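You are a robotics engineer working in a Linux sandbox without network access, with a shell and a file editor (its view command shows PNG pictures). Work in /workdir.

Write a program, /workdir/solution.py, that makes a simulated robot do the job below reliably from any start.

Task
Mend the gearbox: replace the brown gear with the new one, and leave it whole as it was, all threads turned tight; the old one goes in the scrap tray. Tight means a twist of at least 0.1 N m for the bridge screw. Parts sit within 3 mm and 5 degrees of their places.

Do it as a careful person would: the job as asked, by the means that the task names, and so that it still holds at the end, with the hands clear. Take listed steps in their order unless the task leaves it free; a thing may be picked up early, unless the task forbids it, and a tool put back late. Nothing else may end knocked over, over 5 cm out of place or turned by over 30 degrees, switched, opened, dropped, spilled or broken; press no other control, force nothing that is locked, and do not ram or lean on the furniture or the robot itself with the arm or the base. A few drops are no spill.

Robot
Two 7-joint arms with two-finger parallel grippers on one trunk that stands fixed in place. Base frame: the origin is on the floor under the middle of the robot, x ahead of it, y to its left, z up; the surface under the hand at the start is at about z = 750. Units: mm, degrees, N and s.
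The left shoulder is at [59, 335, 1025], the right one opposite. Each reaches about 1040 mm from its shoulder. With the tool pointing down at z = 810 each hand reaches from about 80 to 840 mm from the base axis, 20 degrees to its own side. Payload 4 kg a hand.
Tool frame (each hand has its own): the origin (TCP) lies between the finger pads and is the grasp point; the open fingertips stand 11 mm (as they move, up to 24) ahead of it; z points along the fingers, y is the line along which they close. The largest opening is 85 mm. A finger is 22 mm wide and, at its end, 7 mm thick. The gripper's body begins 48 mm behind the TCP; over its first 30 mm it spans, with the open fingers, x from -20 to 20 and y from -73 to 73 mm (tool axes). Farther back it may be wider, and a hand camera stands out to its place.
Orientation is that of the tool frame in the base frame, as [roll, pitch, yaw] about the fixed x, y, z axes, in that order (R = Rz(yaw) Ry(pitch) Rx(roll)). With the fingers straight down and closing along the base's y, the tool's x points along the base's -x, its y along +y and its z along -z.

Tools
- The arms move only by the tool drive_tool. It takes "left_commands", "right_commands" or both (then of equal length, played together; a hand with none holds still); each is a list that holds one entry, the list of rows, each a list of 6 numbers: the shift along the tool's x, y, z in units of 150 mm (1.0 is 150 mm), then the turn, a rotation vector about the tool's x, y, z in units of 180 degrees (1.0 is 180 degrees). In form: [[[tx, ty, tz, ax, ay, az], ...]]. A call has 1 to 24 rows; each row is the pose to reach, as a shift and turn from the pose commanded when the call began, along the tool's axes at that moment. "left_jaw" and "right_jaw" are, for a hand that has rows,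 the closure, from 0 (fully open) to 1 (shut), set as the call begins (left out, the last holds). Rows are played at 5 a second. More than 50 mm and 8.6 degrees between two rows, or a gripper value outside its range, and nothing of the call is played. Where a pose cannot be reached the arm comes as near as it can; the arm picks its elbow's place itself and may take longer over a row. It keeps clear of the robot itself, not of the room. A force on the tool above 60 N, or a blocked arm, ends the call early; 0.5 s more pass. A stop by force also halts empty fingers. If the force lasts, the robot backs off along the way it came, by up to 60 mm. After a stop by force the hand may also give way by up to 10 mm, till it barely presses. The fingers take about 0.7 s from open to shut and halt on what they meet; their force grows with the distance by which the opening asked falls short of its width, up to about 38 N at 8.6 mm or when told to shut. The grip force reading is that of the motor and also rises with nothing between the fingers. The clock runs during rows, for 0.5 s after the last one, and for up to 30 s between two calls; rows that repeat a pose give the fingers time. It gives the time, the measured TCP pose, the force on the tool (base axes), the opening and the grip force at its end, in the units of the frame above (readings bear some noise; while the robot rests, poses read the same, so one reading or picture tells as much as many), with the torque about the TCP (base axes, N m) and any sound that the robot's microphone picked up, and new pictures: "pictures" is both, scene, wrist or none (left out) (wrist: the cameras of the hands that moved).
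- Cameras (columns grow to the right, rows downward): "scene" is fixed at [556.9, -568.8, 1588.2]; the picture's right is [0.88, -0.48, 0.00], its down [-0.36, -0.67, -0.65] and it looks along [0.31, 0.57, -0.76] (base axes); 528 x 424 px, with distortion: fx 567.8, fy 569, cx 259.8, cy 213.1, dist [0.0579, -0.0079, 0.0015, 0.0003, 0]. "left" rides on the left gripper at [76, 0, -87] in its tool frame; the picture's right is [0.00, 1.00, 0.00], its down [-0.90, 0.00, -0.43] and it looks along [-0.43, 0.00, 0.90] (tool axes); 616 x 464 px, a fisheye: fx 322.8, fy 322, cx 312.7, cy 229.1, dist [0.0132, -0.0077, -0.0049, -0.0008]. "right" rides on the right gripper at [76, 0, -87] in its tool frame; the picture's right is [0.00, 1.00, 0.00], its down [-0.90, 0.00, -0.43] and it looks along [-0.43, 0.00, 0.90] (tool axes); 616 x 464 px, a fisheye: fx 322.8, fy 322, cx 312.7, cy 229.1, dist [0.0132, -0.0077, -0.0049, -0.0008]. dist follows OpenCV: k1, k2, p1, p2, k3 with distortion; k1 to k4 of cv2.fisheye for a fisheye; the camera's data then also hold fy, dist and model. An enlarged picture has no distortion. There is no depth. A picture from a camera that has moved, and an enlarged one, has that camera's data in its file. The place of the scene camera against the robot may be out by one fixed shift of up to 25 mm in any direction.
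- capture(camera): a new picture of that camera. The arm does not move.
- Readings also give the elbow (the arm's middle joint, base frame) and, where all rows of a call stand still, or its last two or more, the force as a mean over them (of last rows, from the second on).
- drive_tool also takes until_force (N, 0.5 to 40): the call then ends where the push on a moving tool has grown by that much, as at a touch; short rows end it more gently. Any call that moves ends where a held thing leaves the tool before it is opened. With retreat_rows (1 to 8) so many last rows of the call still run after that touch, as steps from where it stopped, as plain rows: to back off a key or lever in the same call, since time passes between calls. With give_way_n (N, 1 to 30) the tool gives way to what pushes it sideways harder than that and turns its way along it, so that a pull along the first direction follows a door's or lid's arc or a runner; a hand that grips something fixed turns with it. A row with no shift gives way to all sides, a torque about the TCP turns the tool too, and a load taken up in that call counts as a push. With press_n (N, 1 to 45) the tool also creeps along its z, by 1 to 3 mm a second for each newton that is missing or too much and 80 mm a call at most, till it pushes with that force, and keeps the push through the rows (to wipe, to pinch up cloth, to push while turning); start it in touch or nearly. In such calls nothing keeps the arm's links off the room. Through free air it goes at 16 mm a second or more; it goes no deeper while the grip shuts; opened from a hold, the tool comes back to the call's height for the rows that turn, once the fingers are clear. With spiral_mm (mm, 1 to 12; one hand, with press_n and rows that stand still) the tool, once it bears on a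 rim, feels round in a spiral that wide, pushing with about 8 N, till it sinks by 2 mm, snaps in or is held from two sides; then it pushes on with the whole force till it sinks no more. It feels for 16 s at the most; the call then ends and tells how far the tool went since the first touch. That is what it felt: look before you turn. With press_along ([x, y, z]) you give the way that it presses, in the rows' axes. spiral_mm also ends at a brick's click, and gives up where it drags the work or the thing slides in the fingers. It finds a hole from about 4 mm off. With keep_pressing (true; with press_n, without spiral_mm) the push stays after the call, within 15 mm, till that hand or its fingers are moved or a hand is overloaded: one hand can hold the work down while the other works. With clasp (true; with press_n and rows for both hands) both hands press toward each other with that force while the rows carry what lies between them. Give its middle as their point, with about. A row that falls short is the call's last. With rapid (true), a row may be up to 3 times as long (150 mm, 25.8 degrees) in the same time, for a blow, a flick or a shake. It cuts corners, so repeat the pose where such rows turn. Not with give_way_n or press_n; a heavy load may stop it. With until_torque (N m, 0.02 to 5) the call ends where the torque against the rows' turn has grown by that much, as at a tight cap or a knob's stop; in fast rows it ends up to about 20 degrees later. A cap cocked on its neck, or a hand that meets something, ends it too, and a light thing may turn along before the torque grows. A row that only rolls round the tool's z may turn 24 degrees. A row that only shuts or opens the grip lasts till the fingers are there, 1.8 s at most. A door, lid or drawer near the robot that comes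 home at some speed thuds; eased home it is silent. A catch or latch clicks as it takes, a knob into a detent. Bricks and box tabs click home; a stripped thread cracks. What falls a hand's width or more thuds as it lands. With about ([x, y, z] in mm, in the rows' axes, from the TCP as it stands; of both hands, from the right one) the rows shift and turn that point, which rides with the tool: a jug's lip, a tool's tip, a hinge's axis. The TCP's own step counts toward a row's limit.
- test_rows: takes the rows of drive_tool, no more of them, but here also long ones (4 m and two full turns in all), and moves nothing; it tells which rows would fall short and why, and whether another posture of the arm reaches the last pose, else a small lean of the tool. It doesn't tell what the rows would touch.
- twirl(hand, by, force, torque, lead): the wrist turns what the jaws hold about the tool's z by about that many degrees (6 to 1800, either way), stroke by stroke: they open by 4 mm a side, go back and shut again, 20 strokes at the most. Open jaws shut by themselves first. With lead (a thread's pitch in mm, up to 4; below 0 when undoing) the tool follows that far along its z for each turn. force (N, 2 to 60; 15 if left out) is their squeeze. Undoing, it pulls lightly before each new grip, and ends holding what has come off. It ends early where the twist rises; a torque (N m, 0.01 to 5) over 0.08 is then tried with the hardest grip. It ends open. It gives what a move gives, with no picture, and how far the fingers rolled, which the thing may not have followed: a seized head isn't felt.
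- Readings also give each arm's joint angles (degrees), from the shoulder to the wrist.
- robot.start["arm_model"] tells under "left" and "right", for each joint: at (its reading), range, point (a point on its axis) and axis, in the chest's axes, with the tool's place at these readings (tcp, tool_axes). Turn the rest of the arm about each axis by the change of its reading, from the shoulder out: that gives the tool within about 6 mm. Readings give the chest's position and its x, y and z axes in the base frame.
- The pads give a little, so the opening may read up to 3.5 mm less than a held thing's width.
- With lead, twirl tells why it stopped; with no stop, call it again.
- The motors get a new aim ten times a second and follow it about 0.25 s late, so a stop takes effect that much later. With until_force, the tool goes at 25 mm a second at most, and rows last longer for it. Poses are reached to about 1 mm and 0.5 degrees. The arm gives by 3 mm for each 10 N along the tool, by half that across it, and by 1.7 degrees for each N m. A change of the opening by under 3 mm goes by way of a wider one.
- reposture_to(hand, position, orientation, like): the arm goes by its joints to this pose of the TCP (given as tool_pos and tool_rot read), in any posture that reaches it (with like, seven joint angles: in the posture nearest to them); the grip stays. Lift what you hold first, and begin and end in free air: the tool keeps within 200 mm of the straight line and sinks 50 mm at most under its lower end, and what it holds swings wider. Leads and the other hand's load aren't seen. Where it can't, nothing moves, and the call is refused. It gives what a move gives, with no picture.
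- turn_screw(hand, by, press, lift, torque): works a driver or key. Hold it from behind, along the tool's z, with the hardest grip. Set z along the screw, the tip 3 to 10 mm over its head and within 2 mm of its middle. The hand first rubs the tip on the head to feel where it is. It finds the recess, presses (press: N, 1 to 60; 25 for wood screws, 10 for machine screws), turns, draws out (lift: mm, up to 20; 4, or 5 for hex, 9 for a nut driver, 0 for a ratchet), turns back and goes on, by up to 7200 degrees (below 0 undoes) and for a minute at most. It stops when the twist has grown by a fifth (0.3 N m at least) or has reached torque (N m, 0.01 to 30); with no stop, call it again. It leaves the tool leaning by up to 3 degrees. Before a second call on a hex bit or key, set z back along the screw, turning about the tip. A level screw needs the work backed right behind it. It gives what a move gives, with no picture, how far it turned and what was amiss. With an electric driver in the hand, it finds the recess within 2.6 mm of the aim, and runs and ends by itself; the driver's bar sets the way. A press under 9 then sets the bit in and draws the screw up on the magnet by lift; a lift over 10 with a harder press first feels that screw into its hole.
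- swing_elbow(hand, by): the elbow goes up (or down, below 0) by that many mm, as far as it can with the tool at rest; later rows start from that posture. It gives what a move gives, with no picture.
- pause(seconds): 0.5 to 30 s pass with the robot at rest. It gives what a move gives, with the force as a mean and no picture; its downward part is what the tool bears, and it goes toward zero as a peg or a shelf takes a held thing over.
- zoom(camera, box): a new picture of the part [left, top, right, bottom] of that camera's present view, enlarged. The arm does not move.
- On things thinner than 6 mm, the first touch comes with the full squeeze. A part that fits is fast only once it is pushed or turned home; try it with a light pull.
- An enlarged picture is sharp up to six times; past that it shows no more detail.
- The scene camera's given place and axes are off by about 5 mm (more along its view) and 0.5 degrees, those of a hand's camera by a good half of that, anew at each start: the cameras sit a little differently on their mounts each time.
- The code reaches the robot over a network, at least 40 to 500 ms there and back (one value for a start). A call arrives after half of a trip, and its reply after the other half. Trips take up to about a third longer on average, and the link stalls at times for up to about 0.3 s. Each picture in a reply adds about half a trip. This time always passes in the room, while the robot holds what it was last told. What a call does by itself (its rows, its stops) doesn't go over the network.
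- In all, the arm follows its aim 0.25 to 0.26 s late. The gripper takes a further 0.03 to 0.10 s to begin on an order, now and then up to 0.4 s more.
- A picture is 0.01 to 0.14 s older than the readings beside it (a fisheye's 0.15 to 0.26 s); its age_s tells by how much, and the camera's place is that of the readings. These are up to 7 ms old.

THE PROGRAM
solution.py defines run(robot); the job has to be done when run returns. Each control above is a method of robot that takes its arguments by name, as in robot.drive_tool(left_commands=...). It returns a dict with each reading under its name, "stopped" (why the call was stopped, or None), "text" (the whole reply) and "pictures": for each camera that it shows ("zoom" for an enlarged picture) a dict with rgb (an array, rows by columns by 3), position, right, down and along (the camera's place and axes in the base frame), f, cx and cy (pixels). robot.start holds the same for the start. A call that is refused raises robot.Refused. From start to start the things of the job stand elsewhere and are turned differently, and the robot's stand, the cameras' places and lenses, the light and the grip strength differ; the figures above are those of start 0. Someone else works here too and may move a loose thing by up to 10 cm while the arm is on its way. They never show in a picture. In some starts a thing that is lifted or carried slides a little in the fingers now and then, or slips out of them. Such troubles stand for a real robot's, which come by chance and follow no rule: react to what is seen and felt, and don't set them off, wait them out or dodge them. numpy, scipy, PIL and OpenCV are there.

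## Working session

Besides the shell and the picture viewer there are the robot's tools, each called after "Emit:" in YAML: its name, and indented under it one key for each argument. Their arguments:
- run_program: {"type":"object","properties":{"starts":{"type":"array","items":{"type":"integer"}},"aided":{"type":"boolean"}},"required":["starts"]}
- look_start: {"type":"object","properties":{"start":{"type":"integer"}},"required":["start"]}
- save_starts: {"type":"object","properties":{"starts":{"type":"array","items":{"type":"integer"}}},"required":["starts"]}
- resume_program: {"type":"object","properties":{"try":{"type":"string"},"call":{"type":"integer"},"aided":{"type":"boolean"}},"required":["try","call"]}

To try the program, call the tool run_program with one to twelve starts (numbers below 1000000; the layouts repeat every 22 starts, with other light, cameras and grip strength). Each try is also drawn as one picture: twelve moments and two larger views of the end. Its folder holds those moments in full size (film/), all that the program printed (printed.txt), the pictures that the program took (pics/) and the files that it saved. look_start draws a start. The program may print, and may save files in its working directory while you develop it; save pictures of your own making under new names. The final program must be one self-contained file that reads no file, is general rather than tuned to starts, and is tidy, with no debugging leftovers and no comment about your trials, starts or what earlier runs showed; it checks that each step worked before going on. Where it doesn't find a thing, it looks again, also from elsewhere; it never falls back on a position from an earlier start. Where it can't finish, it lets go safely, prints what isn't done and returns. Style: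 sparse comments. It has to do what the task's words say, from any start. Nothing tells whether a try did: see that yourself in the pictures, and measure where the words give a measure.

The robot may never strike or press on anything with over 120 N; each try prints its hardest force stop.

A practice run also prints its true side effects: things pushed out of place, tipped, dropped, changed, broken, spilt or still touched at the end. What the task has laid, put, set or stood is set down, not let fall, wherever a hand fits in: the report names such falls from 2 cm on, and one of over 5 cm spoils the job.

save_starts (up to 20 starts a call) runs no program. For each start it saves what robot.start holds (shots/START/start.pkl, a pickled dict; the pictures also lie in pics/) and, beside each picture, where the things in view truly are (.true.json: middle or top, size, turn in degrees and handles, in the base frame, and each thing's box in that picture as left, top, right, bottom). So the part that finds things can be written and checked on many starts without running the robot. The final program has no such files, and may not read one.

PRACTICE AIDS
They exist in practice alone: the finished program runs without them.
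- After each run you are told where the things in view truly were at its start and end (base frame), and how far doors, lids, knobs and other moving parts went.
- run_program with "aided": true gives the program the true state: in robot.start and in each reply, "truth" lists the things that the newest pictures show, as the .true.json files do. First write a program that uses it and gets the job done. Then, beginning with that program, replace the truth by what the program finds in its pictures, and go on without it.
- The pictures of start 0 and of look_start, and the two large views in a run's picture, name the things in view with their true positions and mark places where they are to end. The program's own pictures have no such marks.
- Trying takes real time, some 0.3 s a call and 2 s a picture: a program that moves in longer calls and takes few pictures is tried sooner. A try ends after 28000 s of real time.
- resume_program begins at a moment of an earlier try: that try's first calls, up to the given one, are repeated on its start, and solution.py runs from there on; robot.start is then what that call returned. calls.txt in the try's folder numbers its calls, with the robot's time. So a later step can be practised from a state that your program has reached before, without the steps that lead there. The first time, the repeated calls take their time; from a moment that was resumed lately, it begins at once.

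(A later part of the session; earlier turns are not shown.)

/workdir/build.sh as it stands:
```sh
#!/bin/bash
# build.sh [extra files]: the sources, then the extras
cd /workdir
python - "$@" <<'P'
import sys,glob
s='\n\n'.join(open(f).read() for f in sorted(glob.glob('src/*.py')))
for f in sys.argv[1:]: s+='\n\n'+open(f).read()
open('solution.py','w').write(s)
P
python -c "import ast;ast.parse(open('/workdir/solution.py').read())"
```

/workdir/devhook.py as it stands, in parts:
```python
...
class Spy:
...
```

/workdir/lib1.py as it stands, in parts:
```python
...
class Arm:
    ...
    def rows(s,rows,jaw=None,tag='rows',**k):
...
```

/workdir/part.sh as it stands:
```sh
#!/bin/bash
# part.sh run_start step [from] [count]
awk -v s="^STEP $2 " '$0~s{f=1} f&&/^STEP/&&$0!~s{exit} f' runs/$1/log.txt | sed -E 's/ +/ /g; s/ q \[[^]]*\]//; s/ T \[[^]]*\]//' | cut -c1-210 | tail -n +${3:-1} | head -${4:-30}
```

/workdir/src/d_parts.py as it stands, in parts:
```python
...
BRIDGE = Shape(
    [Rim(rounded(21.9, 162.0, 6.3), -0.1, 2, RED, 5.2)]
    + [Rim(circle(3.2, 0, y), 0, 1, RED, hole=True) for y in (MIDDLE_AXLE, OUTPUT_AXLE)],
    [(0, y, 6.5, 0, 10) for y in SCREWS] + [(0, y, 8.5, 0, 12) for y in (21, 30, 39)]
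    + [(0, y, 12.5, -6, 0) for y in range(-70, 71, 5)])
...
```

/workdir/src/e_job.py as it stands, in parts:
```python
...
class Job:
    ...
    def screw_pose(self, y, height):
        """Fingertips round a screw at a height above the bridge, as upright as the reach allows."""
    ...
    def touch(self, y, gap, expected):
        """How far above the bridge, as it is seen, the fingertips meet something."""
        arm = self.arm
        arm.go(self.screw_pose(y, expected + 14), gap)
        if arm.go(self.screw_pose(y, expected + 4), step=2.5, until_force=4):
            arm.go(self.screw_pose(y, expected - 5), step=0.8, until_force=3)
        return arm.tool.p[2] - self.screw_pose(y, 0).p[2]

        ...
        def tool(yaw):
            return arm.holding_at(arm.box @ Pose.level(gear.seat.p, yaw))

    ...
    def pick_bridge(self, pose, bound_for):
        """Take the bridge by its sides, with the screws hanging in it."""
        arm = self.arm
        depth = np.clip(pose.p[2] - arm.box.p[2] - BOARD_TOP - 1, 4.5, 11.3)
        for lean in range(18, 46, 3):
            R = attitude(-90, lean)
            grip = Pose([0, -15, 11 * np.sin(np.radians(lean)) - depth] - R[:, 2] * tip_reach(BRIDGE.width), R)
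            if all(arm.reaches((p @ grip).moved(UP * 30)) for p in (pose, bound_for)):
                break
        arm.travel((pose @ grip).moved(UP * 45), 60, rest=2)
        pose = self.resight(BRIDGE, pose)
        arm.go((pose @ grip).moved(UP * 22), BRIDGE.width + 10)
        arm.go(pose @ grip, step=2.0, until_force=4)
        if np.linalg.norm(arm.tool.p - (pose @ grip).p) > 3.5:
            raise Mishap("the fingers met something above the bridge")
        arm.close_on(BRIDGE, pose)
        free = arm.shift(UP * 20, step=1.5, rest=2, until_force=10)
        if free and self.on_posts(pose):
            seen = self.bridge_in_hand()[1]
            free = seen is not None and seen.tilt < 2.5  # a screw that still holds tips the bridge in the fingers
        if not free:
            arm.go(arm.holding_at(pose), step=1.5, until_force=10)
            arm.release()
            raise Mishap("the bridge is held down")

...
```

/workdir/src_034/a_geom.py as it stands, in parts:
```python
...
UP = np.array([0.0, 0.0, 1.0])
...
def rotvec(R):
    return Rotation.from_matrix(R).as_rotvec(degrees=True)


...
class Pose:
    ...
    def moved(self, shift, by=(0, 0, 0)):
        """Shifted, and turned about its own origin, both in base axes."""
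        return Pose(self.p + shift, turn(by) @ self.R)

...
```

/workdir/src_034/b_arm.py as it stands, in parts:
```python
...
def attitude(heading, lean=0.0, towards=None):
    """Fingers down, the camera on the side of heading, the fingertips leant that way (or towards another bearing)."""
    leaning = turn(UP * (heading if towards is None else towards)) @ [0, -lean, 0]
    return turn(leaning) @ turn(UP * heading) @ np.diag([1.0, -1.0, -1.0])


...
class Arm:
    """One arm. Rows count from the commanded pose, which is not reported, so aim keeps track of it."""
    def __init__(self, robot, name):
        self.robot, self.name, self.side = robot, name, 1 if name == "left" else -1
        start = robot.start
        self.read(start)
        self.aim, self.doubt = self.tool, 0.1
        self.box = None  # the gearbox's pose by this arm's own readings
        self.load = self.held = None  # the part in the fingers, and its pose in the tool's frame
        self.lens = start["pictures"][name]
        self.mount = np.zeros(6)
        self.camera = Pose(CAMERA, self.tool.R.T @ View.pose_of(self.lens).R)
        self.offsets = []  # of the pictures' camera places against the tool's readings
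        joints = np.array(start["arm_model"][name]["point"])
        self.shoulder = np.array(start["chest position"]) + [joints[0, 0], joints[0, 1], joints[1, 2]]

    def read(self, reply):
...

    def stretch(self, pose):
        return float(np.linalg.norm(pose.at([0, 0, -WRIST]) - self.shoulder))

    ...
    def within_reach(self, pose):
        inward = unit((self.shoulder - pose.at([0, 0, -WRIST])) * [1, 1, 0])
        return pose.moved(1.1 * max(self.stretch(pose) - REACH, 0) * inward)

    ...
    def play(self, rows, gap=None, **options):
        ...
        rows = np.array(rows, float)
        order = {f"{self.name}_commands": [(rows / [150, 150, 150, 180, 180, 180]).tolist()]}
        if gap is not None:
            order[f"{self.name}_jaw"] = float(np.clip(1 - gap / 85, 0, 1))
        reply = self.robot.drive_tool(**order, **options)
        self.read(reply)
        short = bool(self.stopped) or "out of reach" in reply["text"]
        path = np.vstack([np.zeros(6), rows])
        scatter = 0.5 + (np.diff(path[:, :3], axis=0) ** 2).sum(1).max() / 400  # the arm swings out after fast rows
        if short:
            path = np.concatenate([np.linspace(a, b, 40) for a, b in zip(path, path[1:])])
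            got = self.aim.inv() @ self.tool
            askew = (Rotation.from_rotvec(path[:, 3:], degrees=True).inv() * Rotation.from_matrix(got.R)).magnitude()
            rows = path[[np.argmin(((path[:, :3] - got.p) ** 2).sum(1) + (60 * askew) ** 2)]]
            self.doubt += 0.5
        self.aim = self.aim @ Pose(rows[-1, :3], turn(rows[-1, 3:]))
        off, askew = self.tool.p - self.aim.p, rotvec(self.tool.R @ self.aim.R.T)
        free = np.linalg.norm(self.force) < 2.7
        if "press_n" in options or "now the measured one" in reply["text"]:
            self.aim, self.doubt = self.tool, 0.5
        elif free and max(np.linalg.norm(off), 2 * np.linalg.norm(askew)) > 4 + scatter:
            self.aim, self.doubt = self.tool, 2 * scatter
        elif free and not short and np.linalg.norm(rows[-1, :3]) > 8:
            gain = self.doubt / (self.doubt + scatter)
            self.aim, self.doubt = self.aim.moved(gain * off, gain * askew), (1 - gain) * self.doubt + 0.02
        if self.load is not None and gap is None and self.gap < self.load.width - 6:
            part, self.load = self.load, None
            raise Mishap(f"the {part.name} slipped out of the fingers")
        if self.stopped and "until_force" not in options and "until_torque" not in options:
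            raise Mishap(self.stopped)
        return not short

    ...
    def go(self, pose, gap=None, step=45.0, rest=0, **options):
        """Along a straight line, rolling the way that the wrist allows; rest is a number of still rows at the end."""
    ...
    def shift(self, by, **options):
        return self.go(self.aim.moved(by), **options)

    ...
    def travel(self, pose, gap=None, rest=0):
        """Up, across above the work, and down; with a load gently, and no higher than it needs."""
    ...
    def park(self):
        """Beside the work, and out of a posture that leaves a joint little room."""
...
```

Emit:
run_program:
  starts: [133]
  aided: true

```text
start 133: the program ran to its end; ended at 86 s after 39 calls; force stops 0; side effects: none; picture: runs/044_start133/film.png
truly, at the start (base frame, mm): new gear middle [735.0, -248.0, 770.0], turned 31.0 degrees; blue output gear middle [646.0, -56.0, 832.0], turned 3.0 degrees; red bearing bridge middle [646.0, -22.0, 852.0], turned -90.0 degrees; bridge screw middle [646.0, 50.0, 844.0], turned -90.0 degrees; bridge screw middle [646.0, -94.0, 844.0], turned -90.0 degrees; brown gear middle [646.0, -18.0, 827.0], turned 84.0 degrees; drive scrap top [640.0, 242.0, 762.0], turned -90.0 degrees; yellow cross screwdriver middle [572.0, -210.0, 773.0], turned -90.0 degrees; scrap tray middle [640.0, 242.0, 770.0], turned -90.0 degrees; gearbox frame middle [646.0, -22.0, 803.0], turned -90.0 degrees; repair board middle [620.0, -20.0, 759.0], turned -90.0 degrees; ball bearing middle [785.0, -200.0, 753.0], turned -90.0 degrees; tight bore of the green idler wheel middle [800.0, -260.0, 758.0], slid to 0.0 (shut 0.0, open 5.0); green idler wheel middle [800.0, -260.0, 756.0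], turned -90.0 degrees; parts scale tare button middle [789.0, -115.0, 769.0], slid to -0.0 (shut 0.0, open 2.0)
truly, at the end (base frame, mm): new gear middle [735.0, -248.0, 770.0], turned 31.0 degrees; blue output gear middle [646.0, -56.0, 832.0], turned 3.0 degrees; red bearing bridge middle [646.0, -22.0, 852.0], turned -90.0 degrees; bridge screw middle [646.0, 50.0, 844.0], turned -90.0 degrees; bridge screw middle [646.0, -94.0, 844.0], turned -90.0 degrees; brown gear middle [646.0, -18.0, 827.0], turned 84.0 degrees; drive scrap top [640.0, 242.0, 762.0], turned -90.0 degrees; scrap tray middle [640.0, 242.0, 770.0], turned -90.0 degrees; yellow cross screwdriver middle [572.0, -210.0, 773.0], turned -90.0 degrees; thumb nut middle [800.0, 360.0, 764.0], turned -63.0 degrees; clamp plate middle [800.0, 360.0, 762.0], turned -63.0 degrees; short printed finger link middle [825.0, 505.0, 754.0], turned -114.0 degrees
truly, parts that move: tight bore of the green idler wheel slides from 0 (shut) to 5 (open) mm: 0 at the start, 0 to 0 on the way, 0 at the end; parts scale tare button slides from 0 (shut) to 2 (open) mm: -0 at the start, -0 to -0 on the way, -0 at the end
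0 there [-3.  -0.2 -1.7] [-3.1 -0.4 -1.5] park [ 0.6 -0.  -1.4] [ 0.6 -0.  -1.4] idle [ 0.5 -0.1 -1.4] [ 0.5 -0.  -1.5]
1 there [-2.7 -3.4 -1.6] [0. 0. 0.] park [ 4.7  3.  -2.4] [0. 0. 0.] idle [ 0.  -0.1  0. ] [ 0.  -0.1  0. ]
2 there [0.7 1.2 4.9] [0. 0. 0.] park [ 1.  -1.9 -3.2] [ 1.  -1.9 -3.2] idle [ 1.5 -0.9 -3.1] [ 1.5 -0.9 -3.1]
3 there [-2.8 -0.9 -0.5] [-2.9 -0.9 -0.6] park [ 0.8  0.4 -1.7] [ 1.6  1.1 -2.1] idle [ 1.6  1.1 -2.1] [ 1.5  1.1 -2. ]
4 there [-1.8 -1.9 -0.5] [-1.8 -2.  -0.5] park [-0.4  0.6  0. ] [-0.4  0.6  0. ] idle [-0.1  1.5  0. ] [-0.1  1.5  0. ]
5 there [ 0.3 -1.4 -2. ] [ 0.3 -1.5 -1.7] park [-1.7 -0.4  0.9] [-1.7 -0.4  0.8] idle [-1.7 -0.3  0.8] [-1.7 -0.3  0.8]
```

```bash
cd /workdir; cp -r src src_043; python - <<'P'
p='src/b_arm.py'; s=open(p).read()
def rep(a,b):
    global s
    assert s.count(a)==1,(a,s.count(a)); s=s.replace(a,b)
rep("""        self.aim, self.doubt = self.tool, 0.1
""","""        self.reset_aim(0.1)
""")
rep("""    def stretch(self, pose):""","""    def reset_aim(self, doubt=0.5):
        self.aim, self.doubt = self.tool, np.array([doubt, doubt])  # variances of the aim's place and of its turn

    def stretch(self, pose):""")
rep("""# the arm swings out after fast rows""","""# fast rows end less exactly""")
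rep("""        off, askew = self.tool.p - self.aim.p, rotvec(self.tool.R @ self.aim.R.T)
""","""        length = np.linalg.norm(rows[-1, :3])
        self.doubt[0] += (length / 200) ** 2
        off, askew = self.tool.p - self.aim.p, rotvec(self.tool.R @ self.aim.R.T)
""")
rep("""            self.aim, self.doubt = self.tool, 0.5
        elif free and max(np.linalg.norm(off), 2 * np.linalg.norm(askew)) > 4 + scatter:
            self.aim, self.doubt = self.tool, 2 * scatter
        elif free and not short and np.linalg.norm(rows[-1, :3]) > 8:
            gain = self.doubt / (self.doubt + scatter)
            self.aim, self.doubt = self.aim.moved(gain * off, gain * askew), (1 - gain) * self.doubt + 0.02
""","""            self.reset_aim()
        elif free and max(np.linalg.norm(off), 2 * np.linalg.norm(askew)) > 4 + scatter:
            self.reset_aim(2 * scatter)
        elif free and not short and length > 8:
            gain = self.doubt / (self.doubt + scatter)
            self.aim, self.doubt = self.aim.moved(gain[0] * off, gain[1] * askew), (1 - gain) * self.doubt + 0.02
""")
rep("""                self.aim, self.doubt = self.tool, 0.5
""","""                self.reset_aim()
""")
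open(p,'w').write(s)
p='src/e_job.py'; s=open(p).read()
rep("arm.go(self.screw_pose(y, expected + 14), gap)","arm.go(self.screw_pose(y, expected + 14), gap, step=6)")
rep("arm.go((pose @ grip).moved(UP * 22), BRIDGE.width + 10)","arm.go((pose @ grip).moved(UP * 22), BRIDGE.width + 10, step=6)")
open(p,'w').write(s)
P
cat > x17.py <<'P'
def run(robot):
    spy = Spy(robot); L, R = Arm(spy, 'left'), Arm(spy, 'right')
    L.park(); R.park(); out = []
    for k in range(10):
        A = (L, R)[k % 2]; p = np.array([600 + 25 * (k % 5), 50 * A.side, 960.])
        A.travel(A.within_reach(Pose(p + UP * 30, attitude(-25 * A.side))), 85, rest=2); a = A.tool.p - A.aim.p
        A.shift(UP * -28, step=STEP); b = A.tool.p - A.aim.p
        aim = A.aim.p - UP * 10
        A.shift(UP * -10, step=2.5, until_force=4); c = A.tool.p - aim
        A.park(); out.append([np.hypot(*v[:2]) for v in (a, b, c)])
    print(np.array(out)[:, 2].round(1), np.sqrt((np.array(out) ** 2).mean(0)).round(2))
STEP = 6
P
./build.sh devhook.py x17.py
```

```text
(no output)
```

Emit:
run_program:
  starts: [133,123,101]
  aided: true

```text
start 133: the program ran to its end; ended at 111 s after 44 calls; force stops 0; side effects: none; picture: runs/045_start133/film.png
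truly, at the start (base frame, mm): new gear middle [735.0, -248.0, 770.0], turned 31.0 degrees; blue output gear middle [646.0, -56.0, 832.0], turned 3.0 degrees; red bearing bridge middle [646.0, -22.0, 852.0], turned -90.0 degrees; bridge screw middle [646.0, 50.0, 844.0], turned -90.0 degrees; bridge screw middle [646.0, -94.0, 844.0], turned -90.0 degrees; brown gear middle [646.0, -18.0, 827.0], turned 84.0 degrees; drive scrap top [640.0, 242.0, 762.0], turned -90.0 degrees; yellow cross screwdriver middle [572.0, -210.0, 773.0], turned -90.0 degrees; scrap tray middle [640.0, 242.0, 770.0], turned -90.0 degrees; gearbox frame middle [646.0, -22.0, 803.0], turned -90.0 degrees; repair board middle [620.0, -20.0, 759.0], turned -90.0 degrees; ball bearing middle [785.0, -200.0, 753.0], turned -90.0 degrees; tight bore of the green idler wheel middle [800.0, -260.0, 758.0], slid to 0.0 (shut 0.0, open 5.0); green idler wheel middle [800.0, -260.0, 756.0], turned -90.0 degrees; parts scale tare button middle [789.0, -115.0, 769.0], slid to -0.0 (shut 0.0, open 2.0)
truly, at the end (base frame, mm): new gear middle [735.0, -248.0, 770.0], turned 31.0 degrees; blue output gear middle [646.0, -56.0, 832.0], turned 3.0 degrees; red bearing bridge middle [646.0, -22.0, 852.0], turned -90.0 degrees; bridge screw middle [646.0, 50.0, 844.0], turned -90.0 degrees; bridge screw middle [646.0, -94.0, 844.0], turned -90.0 degrees; brown gear middle [646.0, -18.0, 827.0], turned 84.0 degrees; drive scrap top [640.0, 242.0, 762.0], turned -90.0 degrees; scrap tray middle [640.0, 242.0, 770.0], turned -90.0 degrees; yellow cross screwdriver middle [572.0, -210.0, 773.0], turned -90.0 degrees; thumb nut middle [800.0, 360.0, 764.0], turned -63.0 degrees; clamp plate middle [800.0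, 360.0, 762.0], turned -63.0 degrees; short printed finger link middle [825.0, 505.0, 754.0], turned -114.0 degrees
truly, parts that move: tight bore of the green idler wheel slides from 0 (shut) to 5 (open) mm: 0 at the start, 0 to 0 on the way, 0 at the end; parts scale tare button slides from 0 (shut) to 2 (open) mm: -0 at the start, -0 to -0 on the way, -0 at the end
[1.2 0.3 1.  0.6 1.7 1.  1.5 1.5 0.8 0.6] [1.13 0.18 1.11]

start 123: the program ran to its end; ended at 107 s after 44 calls; force stops 0; side effects: none; picture: runs/045_start123/film.png
truly, at the start (base frame, mm): new gear middle [749.0, -319.0, 769.0], turned -136.0 degrees; blue output gear middle [646.0, -156.0, 832.0], turned 3.0 degrees; red bearing bridge middle [646.0, -122.0, 852.0], turned -90.0 degrees; bridge screw middle [646.0, -50.0, 844.0], turned -90.0 degrees; bridge screw middle [646.0, -194.0, 844.0], turned -90.0 degrees; brown gear middle [646.0, -118.0, 827.0], turned 84.0 degrees; drive scrap top [640.0, 142.0, 762.0], turned -90.0 degrees; yellow cross screwdriver middle [572.0, -310.0, 773.0], turned -90.0 degrees; gearbox frame middle [646.0, -122.0, 803.0], turned -90.0 degrees; scrap tray middle [640.0, 142.0, 770.0], turned -90.0 degrees; repair board middle [620.0, -120.0, 759.0], turned -90.0 degrees; parts scale tare button middle [789.0, -215.0, 769.0], slid to -0.0 (shut 0.0, open 2.0); ball bearing middle [785.0, -300.0, 753.0], turned -90.0 degrees
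truly, at the end (base frame, mm): new gear middle [749.0, -319.0, 769.0], turned -136.0 degrees; blue output gear middle [646.0, -156.0, 832.0], turned 3.0 degrees; red bearing bridge middle [646.0, -122.0, 852.0], turned -90.0 degrees; bridge screw middle [646.0, -50.0, 844.0], turned -90.0 degrees; bridge screw middle [646.0, -194.0, 844.0], turned -90.0 degrees; brown gear middle [646.0, -118.0, 827.0], turned 84.0 degrees; drive scrap top [640.0, 142.0, 762.0], turned -90.0 degrees; yellow cross screwdriver middle [572.0, -310.0, 773.0], turned -90.0 degrees; tight bore of the green idler wheel middle [800.0, -360.0, 758.0], slid to 0.0 (shut 0.0, open 5.0); scrap tray middle [640.0, 142.0, 770.0], turned -90.0 degrees; green idler wheel middle [800.0, -360.0, 756.0], turned -90.0 degrees; ball bearing middle [785.0, -300.0, 753.0], turned -90.0 degrees; short printed finger link middle [825.0, 405.0, 754.0], turned -114.0 degrees; gearbox frame middle [646.0, -122.0, 803.0], turned -90.0 degrees; repair board middle [620.0, -120.0, 759.0], turned -90.0 degrees; thumb nut middle [800.0, 260.0, 764.0], turned -63.0 degrees
truly, parts that move: parts scale tare button slides from 0 (shut) to 2 (open) mm: -0 at the start, -0 to -0 on the way, -0 at the end; tight bore of the green idler wheel slides from 0 (shut) to 5 (open) mm: 0 at the start, 0 to 0 on the way, 0 at the end
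[0.7 0.6 0.3 0.6 1.2 0.6 0.2 1.  0.1 1.2] [0.98 0.19 0.75]

start 101: the program ran to its end; ended at 122 s after 45 calls; force stops 0; side effects: none; picture: runs/045_start101/film.png
truly, at the start (base frame, mm): new gear middle [749.0, -319.0, 769.0], turned -136.0 degrees; blue output gear middle [646.0, -156.0, 832.0], turned 3.0 degrees; red bearing bridge middle [646.0, -122.0, 852.0], turned -90.0 degrees; bridge screw middle [646.0, -50.0, 844.0], turned -90.0 degrees; bridge screw middle [646.0, -194.0, 844.0], turned -90.0 degrees; brown gear middle [646.0, -118.0, 827.0], turned 84.0 degrees; drive scrap top [640.0, 142.0, 762.0], turned -90.0 degrees; yellow cross screwdriver middle [572.0, -310.0, 773.0], turned -90.0 degrees; scrap tray middle [640.0, 142.0, 770.0], turned -90.0 degrees; gearbox frame middle [646.0, -122.0, 803.0], turned -90.0 degrees; repair board middle [620.0, -120.0, 759.0], turned -90.0 degrees
truly, at the end (base frame, mm): new gear middle [749.0, -319.0, 769.0], turned -136.0 degrees; blue output gear middle [646.0, -156.0, 832.0], turned 3.0 degrees; red bearing bridge middle [646.0, -122.0, 852.0], turned -90.0 degrees; bridge screw middle [646.0, -50.0, 844.0], turned -90.0 degrees; bridge screw middle [646.0, -194.0, 844.0], turned -90.0 degrees; brown gear middle [646.0, -118.0, 827.0], turned 84.0 degrees; drive scrap top [640.0, 142.0, 762.0], turned -90.0 degrees; yellow cross screwdriver middle [572.0, -310.0, 773.0], turned -90.0 degrees; tight bore of the green idler wheel middle [800.0, -360.0, 758.0], slid to 0.0 (shut 0.0, open 5.0); scrap tray middle [640.0, 142.0, 770.0], turned -90.0 degrees; green idler wheel middle [800.0, -360.0, 756.0], turned -90.0 degrees; ball bearing middle [785.0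, -300.0, 753.0], turned -90.0 degrees; short printed finger link middle [825.0, 405.0, 754.0], turned -114.0 degrees; gearbox frame middle [646.0, -122.0, 803.0], turned -90.0 degrees; repair board middle [620.0, -120.0, 759.0], turned -90.0 degrees; thumb nut middle [800.0, 260.0, 764.0], turned -63.0 degrees
truly, parts that move: tight bore of the green idler wheel slides from 0 (shut) to 5 (open) mm: 0 at the start, 0 to 0 on the way, 0 at the end; parts scale tare button slides from 0 (shut) to 2 (open) mm: -0 at the start, -0 to -0 on the way, -0 at the end
[1.3 0.9 2.7 0.3 0.3 0.9 1.2 2.  0.7 1.1] [1.08 0.31 1.33]
```

```bash
cd /workdir; cat > x17.py <<'P'
def run(robot):
    global DRIFT
    spy = Spy(robot); L, R = Arm(spy, 'left'), Arm(spy, 'right')
    L.park(); R.park()
    for DRIFT, STEP in ((1e9, 45), (1e9, 6), (200, 6), (400, 6), (400, 3), (200, 3)):
        out = []
        for k in range(16):
            A = (L, R)[k % 2]; p = np.array([600 + 25 * (k % 5), 50 * A.side, 960.])
            A.travel(A.within_reach(Pose(p + UP * 30, attitude(-25 * A.side))), 85, rest=2); a = A.tool.p - A.aim.p
            A.shift(UP * -28, step=STEP); b = A.tool.p - A.aim.p
            aim = A.aim.p - UP * 10
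            A.shift(UP * -10, step=2.5, until_force=4); c = A.tool.p - aim
            A.park(); out.append([np.hypot(*v[:2]) for v in (a, b, c)])
        print(DRIFT, STEP, np.array(out)[:, 2].max().round(1), np.sqrt((np.array(out) ** 2).mean(0)).round(2))
DRIFT = 200
P
./build.sh devhook.py x17.py; sed -i 's|(length / 200) \*\* 2|(length / DRIFT) ** 2|' solution.py; grep -c DRIFT solution.py
```

```text
5
```

Emit:
run_program:
  starts: [133,101]
  aided: true

```text
start 133: the program ran to its end; ended at 955 s after 388 calls; force stops 0; side effects: none; picture: runs/046_start133/film.png
truly, at the start (base frame, mm): new gear middle [735.0, -248.0, 770.0], turned 31.0 degrees; blue output gear middle [646.0, -56.0, 832.0], turned 3.0 degrees; red bearing bridge middle [646.0, -22.0, 852.0], turned -90.0 degrees; bridge screw middle [646.0, 50.0, 844.0], turned -90.0 degrees; bridge screw middle [646.0, -94.0, 844.0], turned -90.0 degrees; brown gear middle [646.0, -18.0, 827.0], turned 84.0 degrees; drive scrap top [640.0, 242.0, 762.0], turned -90.0 degrees; yellow cross screwdriver middle [572.0, -210.0, 773.0], turned -90.0 degrees; scrap tray middle [640.0, 242.0, 770.0], turned -90.0 degrees; gearbox frame middle [646.0, -22.0, 803.0], turned -90.0 degrees; repair board middle [620.0, -20.0, 759.0], turned -90.0 degrees; ball bearing middle [785.0, -200.0, 753.0], turned -90.0 degrees; tight bore of the green idler wheel middle [800.0, -260.0, 758.0], slid to 0.0 (shut 0.0, open 5.0); green idler wheel middle [800.0, -260.0, 756.0], turned -90.0 degrees; parts scale tare button middle [789.0, -115.0, 769.0], slid to -0.0 (shut 0.0, open 2.0)
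truly, at the end (base frame, mm): new gear middle [735.0, -248.0, 770.0], turned 31.0 degrees; blue output gear middle [646.0, -56.0, 832.0], turned 3.0 degrees; red bearing bridge middle [646.0, -22.0, 852.0], turned -90.0 degrees; bridge screw middle [646.0, 50.0, 844.0], turned -90.0 degrees; bridge screw middle [646.0, -94.0, 844.0], turned -90.0 degrees; brown gear middle [646.0, -18.0, 827.0], turned 84.0 degrees; drive scrap top [640.0, 242.0, 762.0], turned -90.0 degrees; scrap tray middle [640.0, 242.0, 770.0], turned -90.0 degrees; yellow cross screwdriver middle [572.0, -210.0, 773.0], turned -90.0 degrees; thumb nut middle [800.0, 360.0, 764.0], turned -63.0 degrees; clamp plate middle [800.0, 360.0, 762.0], turned -63.0 degrees; short printed finger link middle [825.0, 505.0, 754.0], turned -114.0 degrees
truly, parts that move: tight bore of the green idler wheel slides from 0 (shut) to 5 (open) mm: 0 at the start, 0 to 0 on the way, 0 at the end; parts scale tare button slides from 0 (shut) to 2 (open) mm: -0 at the start, -0 to -0 on the way, -0 at the end
1000000000.0 45 1.9 [1.99 1.81 1.21]
1000000000.0 6 1.8 [2.16 0.78 0.9 ]
200 6 2.2 [1.22 0.23 0.97]
400 6 2.3 [2.1  0.31 1.1 ]
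400 3 1.5 [1.75 0.26 0.86]
200 3 2.4 [1.32 0.26 1.06]

start 101: the program ran to its end; ended at 983 s after 389 calls; force stops 0; side effects: none; picture: runs/046_start101/film.png
truly, at the start (base frame, mm): new gear middle [749.0, -319.0, 769.0], turned -136.0 degrees; blue output gear middle [646.0, -156.0, 832.0], turned 3.0 degrees; red bearing bridge middle [646.0, -122.0, 852.0], turned -90.0 degrees; bridge screw middle [646.0, -50.0, 844.0], turned -90.0 degrees; bridge screw middle [646.0, -194.0, 844.0], turned -90.0 degrees; brown gear middle [646.0, -118.0, 827.0], turned 84.0 degrees; drive scrap top [640.0, 142.0, 762.0], turned -90.0 degrees; yellow cross screwdriver middle [572.0, -310.0, 773.0], turned -90.0 degrees; scrap tray middle [640.0, 142.0, 770.0], turned -90.0 degrees; gearbox frame middle [646.0, -122.0, 803.0], turned -90.0 degrees; repair board middle [620.0, -120.0, 759.0], turned -90.0 degrees
truly, at the end (base frame, mm): new gear middle [749.0, -319.0, 769.0], turned -136.0 degrees; blue output gear middle [646.0, -156.0, 832.0], turned 3.0 degrees; red bearing bridge middle [646.0, -122.0, 852.0], turned -90.0 degrees; bridge screw middle [646.0, -50.0, 844.0], turned -90.0 degrees; bridge screw middle [646.0, -194.0, 844.0], turned -90.0 degrees; brown gear middle [646.0, -118.0, 827.0], turned 84.0 degrees; drive scrap top [640.0, 142.0, 762.0], turned -90.0 degrees; yellow cross screwdriver middle [572.0, -310.0, 773.0], turned -90.0 degrees; tight bore of the green idler wheel middle [800.0, -360.0, 758.0], slid to 0.0 (shut 0.0, open 5.0); green idler wheel middle [800.0, -360.0, 756.0], turned -90.0 degrees; scrap tray middle [640.0, 142.0, 770.0], turned -90.0 degrees; ball bearing middle [785.0,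 -300.0, 753.0], turned -90.0 degrees; short printed finger link middle [825.0, 405.0, 754.0], turned -114.0 degrees; gearbox frame middle [646.0, -122.0, 803.0], turned -90.0 degrees; repair board middle [620.0, -120.0, 759.0], turned -90.0 degrees; thumb nut middle [800.0, 260.0, 764.0], turned -63.0 degrees
truly, parts that move: tight bore of the green idler wheel slides from 0 (shut) to 5 (open) mm: 0 at the start, 0 to 0 on the way, 0 at the end; parts scale tare button slides from 0 (shut) to 2 (open) mm: -0 at the start, -0 to -0 on the way, -0 at the end
1000000000.0 45 1.6 [2.47 1.88 1.04]
1000000000.0 6 1.5 [2.77 0.98 0.82]
200 6 3.2 [1.37 0.26 1.29]
400 6 2.0 [1.58 0.33 0.92]
400 3 1.6 [1.8  0.24 0.92]
200 3 1.7 [1.21 0.26 0.83]
```

```bash
cd /workdir; cp src_043/b_arm.py src/b_arm.py; sed -i 's/# the arm swings out after fast rows/# fast rows end less exactly/' src/b_arm.py; diff -r src src_043; grep -c "Could" runs/043_start*/printed.txt; ./part.sh 043_start139 3 1 40 | cut -c1-170
```

```text
diff -r src/b_arm.py src_043/b_arm.py
65c65
<         scatter = 0.5 + (np.diff(path[:, :3], axis=0) ** 2).sum(1).max() / 400  # fast rows end less exactly
---
>         scatter = 0.5 + (np.diff(path[:, :3], axis=0) ** 2).sum(1).max() / 400  # the arm swings out after fast rows
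diff -r src/e_job.py src_043/e_job.py
160c160
<         arm.go(self.screw_pose(y, expected + 14), gap, step=6)
---
>         arm.go(self.screw_pose(y, expected + 14), gap)
432c432
<         arm.go((pose @ grip).moved(UP * 22), BRIDGE.width + 10, step=6)
---
>         arm.go((pose @ grip).moved(UP * 22), BRIDGE.width + 10)
runs/043_start131/printed.txt:0
runs/043_start132/printed.txt:0
runs/043_start133/printed.txt:1
runs/043_start134/printed.txt:0
runs/043_start135/printed.txt:0
runs/043_start136/printed.txt:0
runs/043_start137/printed.txt:0
runs/043_start138/printed.txt:0
runs/043_start139/printed.txt:0
runs/043_start140/printed.txt:0
runs/043_start141/printed.txt:0
runs/043_start142/printed.txt:0
STEP 3 lay the bridge aside after call 65
 #66 244.4 r n1 [691.2 -2.8 909. ] e [ 0.16 0.3 -0.73] [-0. 0.2 0.2] F [0.5 1.3 0.2] gap 16.5 0.0 
 idle left [0.2 0. 0. 0. 0. 0. ]
 #67 248.4 r n12 [ 481.4 -440. 1021.3] e [ 1.3 -0. 1.21] [-0.2 0.2 0. ] F [-0.1 -0.6 -0.4] gap 16.5 0.0 
 #68 252.7 l n18 [683.2 -50.1 944.6] e [-2.47 0.05 -0.41] [ 0.2 -0.1 -0.2] F [ 0.1 0.3 -0.9] gap 85.2 0.0 
 #69 picture 6 left
 #70 255.9 l n13 [633.3 -33.8 915.5] e [-0.7 -0.51 -0.58] [-0. -0.1 -0.2] F [-0.2 -0.2 -0.3] gap 85.2 0.1 
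 #71 picture 7 left
 #72 259.2 l n13 [670.3 -72.2 944.3] e [-0.91 0.27 -0.57] [ 0.2 -0. -0.2] F [ 0.3 -0.1 0.4] gap 85.2 0.1 
 #73 picture 8 left
 fit BRIDGE [695.77 -75.04 845.04] yaw -0.43 tilt [0. 0.] moved [ 0.2 -2.91 -3.83] 0.33 in tool [ 16.72 -2.85 102.12]
 fit GEARBOX [696.06 -72.55 848.11] yaw -0.39 tilt [0. 0.] moved [0.29 2.49 3.07] 0.79 [-1.27 -1. 5.75 0.05 -0.18 0.01] in tool [14.38 -3.06 98.93]
 #74 262.1 l n8 [601.6 108.4 934.2] e [-0.81 0.18 -0.24] [-0.1 -0.2 -0.1] F [0.5 0.1 0.5] gap 85.2 0.1 
 #75 picture 9 left
 find_rests [619.88 49.97 765.11]
 #76 265.9 l n15 [695. -79.7 907.9] e [-0.91 -0.62 -0.08] [ 0.3 -0. 0.1] F [ 0.4 0.4 -0.2] gap 60.2 0.1 
 #77 picture 10 left
 fit BRIDGE [695.89 -72.55 848.52] yaw -0.27 tilt [0. 0.] moved [-0.17 0. 0.42] 0.87 in tool [-27.41 -0.84 52.88]
 #78 266.9 l n1 [695. -80.3 887.1] e [-0.79 -1.19 1.57] [ 0.1 -0.2 -0.1] F [ 1.1 -0.4 1.2] gap 32.3 0.1 
 #79 269.9 l n12 [695.3 -78.9 863.5] e [-0.43 0.08 0.07] [ 0.1 -0.1 -0.1] F [-0.5 -0.8 -1.2] gap 32.3 0.2 {'until_force': 4} 
 #80 271.4 l n3 [695.3 -78.9 863.5] e [-0.43 0.08 0.07] [-0. 0. -0.1] F [-0.1 0. -0.9] gap 21.9 39.7 
 #81 275.2 l n16 [695.7 -79.8 883.2] e [-0.02 -0.64 -0.18] [ 0.1 -0.1 -0.1] F [ 0. 0.4 -1.8] gap 21.9 39.8 {'until_force': 10} 
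 #82 picture 11 left
 fit BRIDGE [695.36 -74.1 868.42] yaw -0.27 tilt [ 0.43 -0.06] moved [-0.86 -0.82 0.3 ] 0.89 in tool [-10.43 0.31 11.71]
 #83 277.9 l n6 [618.6 43.4 881.8] e [-0.64 -0.2 -1.2 ] [ 0.1 -0.1 0.1] F [ 0.1 0.5 -0.4] gap 21.9 39.5 
 #84 279.9 l n3 [619.1 42.4 810.4] e [-0.17 -1.14 -0.64] [ 0.1 -0.1 0.1] F [ 0.4 -1. -0.2] gap 21.9 39.9 
 #85 281.4 l n5 [618.8 43.3 790.9] e [-0.38 -0.25 -0.14] [ 0.1 -0. 0.1] F [0.6 1.1 0.4] gap 21.9 40.0 {'until_force': 5} 
 #86 283.5 l n13 [619.3 42.8 786.4] e [ 0.08 -0.77 -0.02] [ 0.1 -0.1 0.1] F [ 0.4 -0.1 0.3] gap 21.9 40.0 {'until_force': 3} ["stopped in row 7 (left hand): the force on 
 #87 284.6 l n2 [618.9 43.8 786.6] e [-0.32 0.23 0.18] [ 0.1 -0.1 0.1] F [-0.2 0.2 0.5] gap 31.4 0.1 
 #88 285.8 l n3 [619.8 43.5 832.3] e [ 0.52 -0.07 0.79] [-0. -0.1 0.1] F [ 0.5 -1. -0.6] gap 31.4 0.1 
 #89 picture 12 left
 fit BRIDGE [619.26 48.96 771.71] yaw -0.31 tilt [0. 0.] moved [-0.65 -0.22 0.27] 0.93 in tool [-26.64 0.88 54.91]
```

View /workdir/runs/043_start141/film.png

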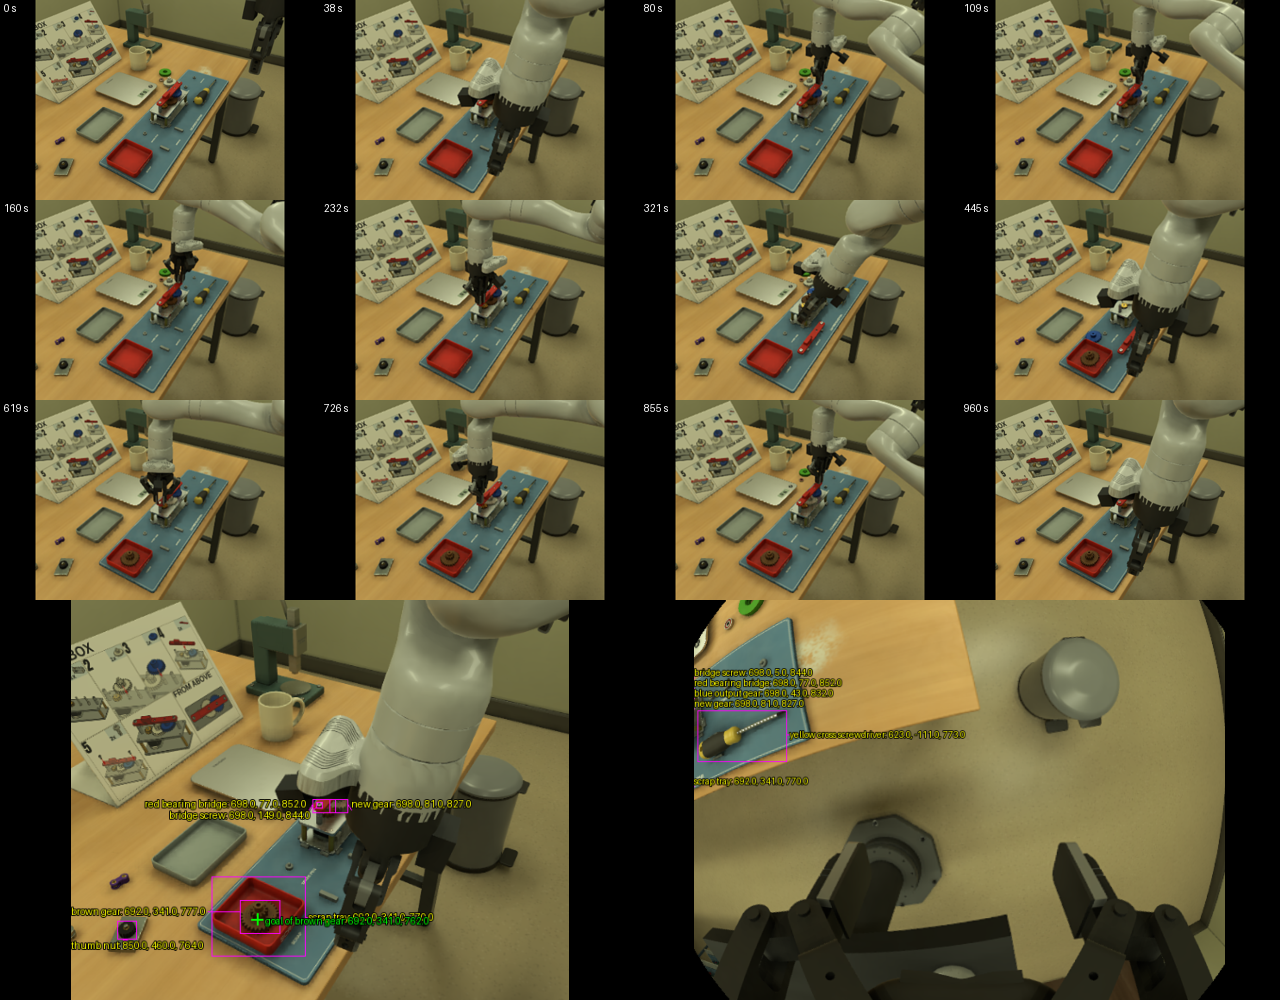

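```bash
cd /workdir; for s in 141 136 134 131 140; do echo $s; grep "press_n" runs/043_start$s/log.txt | grep until_torque | sed -E 's/ +/ /g' | sed -E "s/ #([0-9]+) [0-9.]+ ([lr]) n[0-9]+ (\[[^]]*\]) e \[[^]]*\] \[[^]]*\] (F \[[^]]*\] T \[[^]]*\]).*until_torque': ([0-9.]{3,4}).*press_n': 45\}(.{0,22}).*/\1 \2 \4 \5 \6/"; done
```

```text
141
236 l F [-10.2 -0.4 45.1] T [0.13 0.39 0.16] 0.30  
243 l F [-10.9 0.8 45.3] T [0.13 0.36 0.09] 0.30  
250 l F [-10.9 0.3 44.6] T [0.13 0.35 0.09] 0.30  
257 l F [-0.2 0.7 3.8] T [ 0.04 0.07 -0.01] 0.12  ['stopped in row 3 (l
299 l F [-10.9 4.4 43.1] T [0.23 0.23 0.06] 0.30  
306 l F [-12.5 2.9 44.5] T [0.24 0.39 0.15] 0.30  
313 l F [-10.2 4.5 44.7] T [0.18 0.37 0.09] 0.30  
320 l F [-0.2 0.1 2.5] T [ 0.03 0. -0.02] 0.12  ['stopped in row 6 (l
136
248 r F [-6.7 -6.2 45.2] T [-0.14 0.25 0.07] 0.30  
255 r F [-5.5 -6. 45.6] T [-0.16 0.25 0.09] 0.30  
262 r F [-5.4 -5.9 44.8] T [-0.15 0.31 0.12] 0.30  
269 r F [-0.4 0.2 2.9] T [0.01 0.04 0. ] 0.12  ['stopped in row 7 (r
311 r F [-7. -5.8 44.4] T [-0.12 0.38 0.1 ] 0.30  
318 r F [-6.9 -6.8 46.2] T [-0.13 0.31 0.14] 0.30  
325 r F [-7.7 -4.4 45.1] T [-0.09 0.33 0.06] 0.30  
332 r F [-1. -0.6 2.9] T [-0.03 0.02 0.02] 0.12  ['stopped in row 3 (r
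134
242 l F [-9.9 1. 44.5] T [0.23 0.35 0.11] 0.30  
249 l F [-9.8 0.7 44.5] T [0.16 0.36 0.11] 0.30  
256 l F [-11.5 0.9 44.8] T [0.12 0.35 0.13] 0.30  
263 l F [-2.1 -0.4 3.9] T [-0.05 0.03 0.02] 0.12  ['stopped in row 2 (l
305 l F [-8.7 3. 43.9] T [0.27 0.3 0.07] 0.30  
312 l F [-11.4 3.1 43.1] T [0.19 0.37 0.05] 0.30  
319 l F [-10.7 4.3 44.4] T [0.28 0.18 0.04] 0.30  
326 l F [-0.3 1.4 2.3] T [0. 0.07 0.01] 0.12  ['stopped in row 2 (l
131
242 l F [-9.5 0.5 45. ] T [0.17 0.36 0.1 ] 0.30  
249 l F [-10. -1. 45.] T [0.19 0.35 0.07] 0.30  
256 l F [-9.9 0.8 45.2] T [0.14 0.34 0.15] 0.30  
263 l F [-2.2 0.3 4. ] T [-0.04 0.02 0. ] 0.12  ['stopped in row 2 (l
305 l F [-9.5 2.6 45.1] T [0.17 0.23 0.11] 0.30  
312 l F [-10. 2.7 43.9] T [0.12 0.07 0.05] 0.30  
319 l F [-9.5 3.2 43.8] T [0.22 0.2 0.13] 0.30  
326 l F [-1.9 1.4 3.1] T [ 0. 0.05 -0.01] 0.12  ['stopped in row 3 (l
140
239 l F [-8.9 0.8 41.8] T [0.18 0.38 0.11] 0.30  
246 l F [-7.9 1.6 45.5] T [0.2 0.34 0.09] 0.30  
253 l F [-10.1 0.7 44.8] T [0.17 0.37 0.11] 0.30  
260 l F [0.1 1.1 2.7] T [ 0.03 0.12 -0.03] 0.12  ['stopped in row 5 (l
303 r F [-7. -5.6 44.2] T [-0.16 0.4 0.06] 0.30  
310 r F [-6. -7.6 45.3] T [-0.13 0.33 0.08] 0.30  
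317 r F [-8.6 -7.4 44.4] T [-0.19 0.31 0.13] 0.30  
324 r F [-0.5 -0.9 3.1] T [-0.02 0.07 -0.01] 0.12  ['stopped in row 9 (r
```

```bash
cd /workdir; for f in x8 x9 x10 x11 x12 x13; do echo "== $f ($(wc -l < $f.py))"; head -c 900 $f.py; done; grep -l "wring\|press_n" x*.py; ls runs | awk -F_ '{print $1}' | uniq -c | awk '{printf "%s:%s ", $2, $1}'
```

```text
== x8 (5)
def _exp(job):
    r = job.left.robot
    note('q0', r.start['left_joint angles'], r.start['right_joint angles'], r.start['right_tool_pos'])
    job.find_gearbox(); job.use(job.left)
Job.steps = lambda job: [('exp', lambda: _exp(job))]
== x9 (7)
def _exp(job):
    r = job.left.robot
    note('q0', r.start['left_joint angles'], r.start['right_joint angles'], r.start['right_tool_pos'])
    job.find_gearbox(); job.use(job.left)
    note('bridge', show(job.find_bridge()), 'box', show(job.left.box))
    job.use(job.right)
Job.steps = lambda job: [('exp', lambda: _exp(job))]
== x10 (37)
import os, re
_N = int(re.findall(r'start(\d+)', os.getcwd() + ' start0')[0])
_VAR = {7: (0, 0), 29: (0, 6), 51: (0, 8), 73: (24, 0), 95: (24, 6), 16: (24, 8), 4: (0, 0), 26: (0, 6), 48: (0, 8), 70: (24, 0), 92: (24, 6), 11: (24, 8)}
def _exp(job):
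    note('cwd', os.getcwd())
    lean, gap = _VAR.get(_N, (0, 0))
    job.find_gearbox()
    for y in SCREWS:
        floor = job.take_screw(y); arm = job.arm; r = arm.robot
        job.leave_screw(y); arm.jaw(gap)
        head = arm.box.at([0, y, floor + HEAD_HEIGHT]); out = arm.outward(head)
        def yaw(tag):
            arm.jaw(60)
            rep = r.capture(camera=arm.name); note('YAW', lean, gap, tag, [(t['centre'][:2], t['yaw']) for t in rep.get('truth') or [] if 'bridge screw' in t['name'] and abs(t['centre'][1] - head[1]) < 20]); arm.jaw(gap)
        for torque in (0.12, 0.15, 0.18, 0.21, 0.25):
            if lean:
              == x11 (32)
import os, re
_N = int(re.findall(r'start(\d+)', os.getcwd() + ' start0')[0])
_VAR = {7: (0.4, 0, 4), 29: (0.4, 6, 4), 51: (0, 0, 4), 73: (0.4, 0, 12)}
def _exp(job):
    gain, gap, speed = _VAR.get(_N, (0.4, 0, 4))
    job.find_gearbox()
    for y in SCREWS:
        floor = job.take_screw(y); arm = job.arm; r = arm.robot
        job.leave_screw(y); arm.jaw(gap)
        head = arm.box.at([0, y, floor + HEAD_HEIGHT]); out = arm.outward(head)
        def yaw(tag):
            arm.jaw(60)
            rep = r.capture(camera=arm.name); note('YAW', gain, gap, speed, tag, [(t['centre'][:2], t['yaw']) for t in rep.get('truth') or [] if 'bridge screw' in t['name'] and abs(t['centre'][1] - head[1]) < 20]); arm.jaw(gap)
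        for torque in (0.2, 0.17, 0.14, 0.12):
            arm.go(arm.within_reach(Pose(head + UP * 45, attitude(out + 2.5 * speed + 8)))); pose = job.screw_pose(y, floor + HEAD_HEI== x12 (22)
import os, re
_N = int(re.findall(r'start(\d+)', os.getcwd() + ' start0')[0])
# which carry (0: off, 1: back), which go call of it, share of the way
_VAR = {0: (1, 1, 0.3), 1: (1, 1, 0.6), 2: (1, 1, 1.0), 3: (1, 2, 0.3), 4: (1, 2, 0.6), 5: (1, 2, 0.9),
        6: (0, 1, 0.1), 7: (0, 1, 0.4), 8: (0, 1, 0.7), 9: (0, 1, 1.0), 11: (0, 0, 1.0), 13: (1, 2, 1.0)}
_CARRY, _CALL, _SHARE = _VAR[_N]
_C = dict(carry=-1, call=0, done=False)
_close, _go = Arm.close_on, Arm.go
def close_on(s, part, pose):
    _close(s, part, pose); _C['carry'] += 1; _C['call'] = -1
def go(s, pose, gap=None, step=45.0, rest=0, **k):
    if s.load is not None and not _C['done']:
        _C['call'] += 1
        if (_C['carry'], _C['call']) == (_CARRY, _CALL):
            _C['done'] = True
            _go(s, Pose(s.aim.p + _SHARE * (pose.p - s.aim.p), s.aim.R), None, step)
            note('DROP at', (s.tool @ s.held).p - == x13 (22)
import os, re
_N = int(re.findall(r'start(\d+)', os.getcwd() + ' start0')[0])
# which carry (1 blue off, 2 brown, 3 new, 4 blue back), rise, run
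_VAR = {0: (1, 20, 0), 1: (1, 30, 0), 2: (1, 40, 0), 3: (2, 20, 0), 4: (2, 40, 0), 5: (2, 0, 120),
        6: (3, 22, 0), 7: (3, 60, 0), 8: (3, 0, 80), 9: (4, 25, 0), 11: (4, 80, 0), 13: (1, 0, 120)}
_CARRY, _RISE, _RUN = _VAR[_N]
_C = dict(carry=-1, done=False)
_close, _follow = Arm.close_on, Arm.follow
def close_on(s, part, pose):
    _close(s, part, pose); _C['carry'] += 1; _C['from'] = s.tool.p
def follow(s, way, gap=None, **k):
    if s.load is not None and not _C['done'] and _C['carry'] == _CARRY:
        hit = [i for i, w in enumerate(way) if (_RISE and w.p[2] - _C['from'][2] > _RISE) or (_RUN and np.linalg.norm((w.p - _C['from'])[:2]) > _RUN)]
        if hit:
            _C['done'] = True
            _follow(s, way[:hit[0] + 1], gap, **kx1.py
x11.py
x2.py
x5.py
x6.py
003:1 004:1 005:1 006:1 007:1 008:1 009:1 010:4 011:6 012:3 013:2 014:10 015:1 016:4 017:4 018:2 019:3 020:2 021:4 022:1 023:3 024:4 025:3 026:3 027:12 028:2 029:1 030:1 031:2 032:12 033:2 034:4 035:12 036:12 037:12 038:1 039:1 040:1 041:4 042:4 043:12 044:1 045:3 046:2 
```

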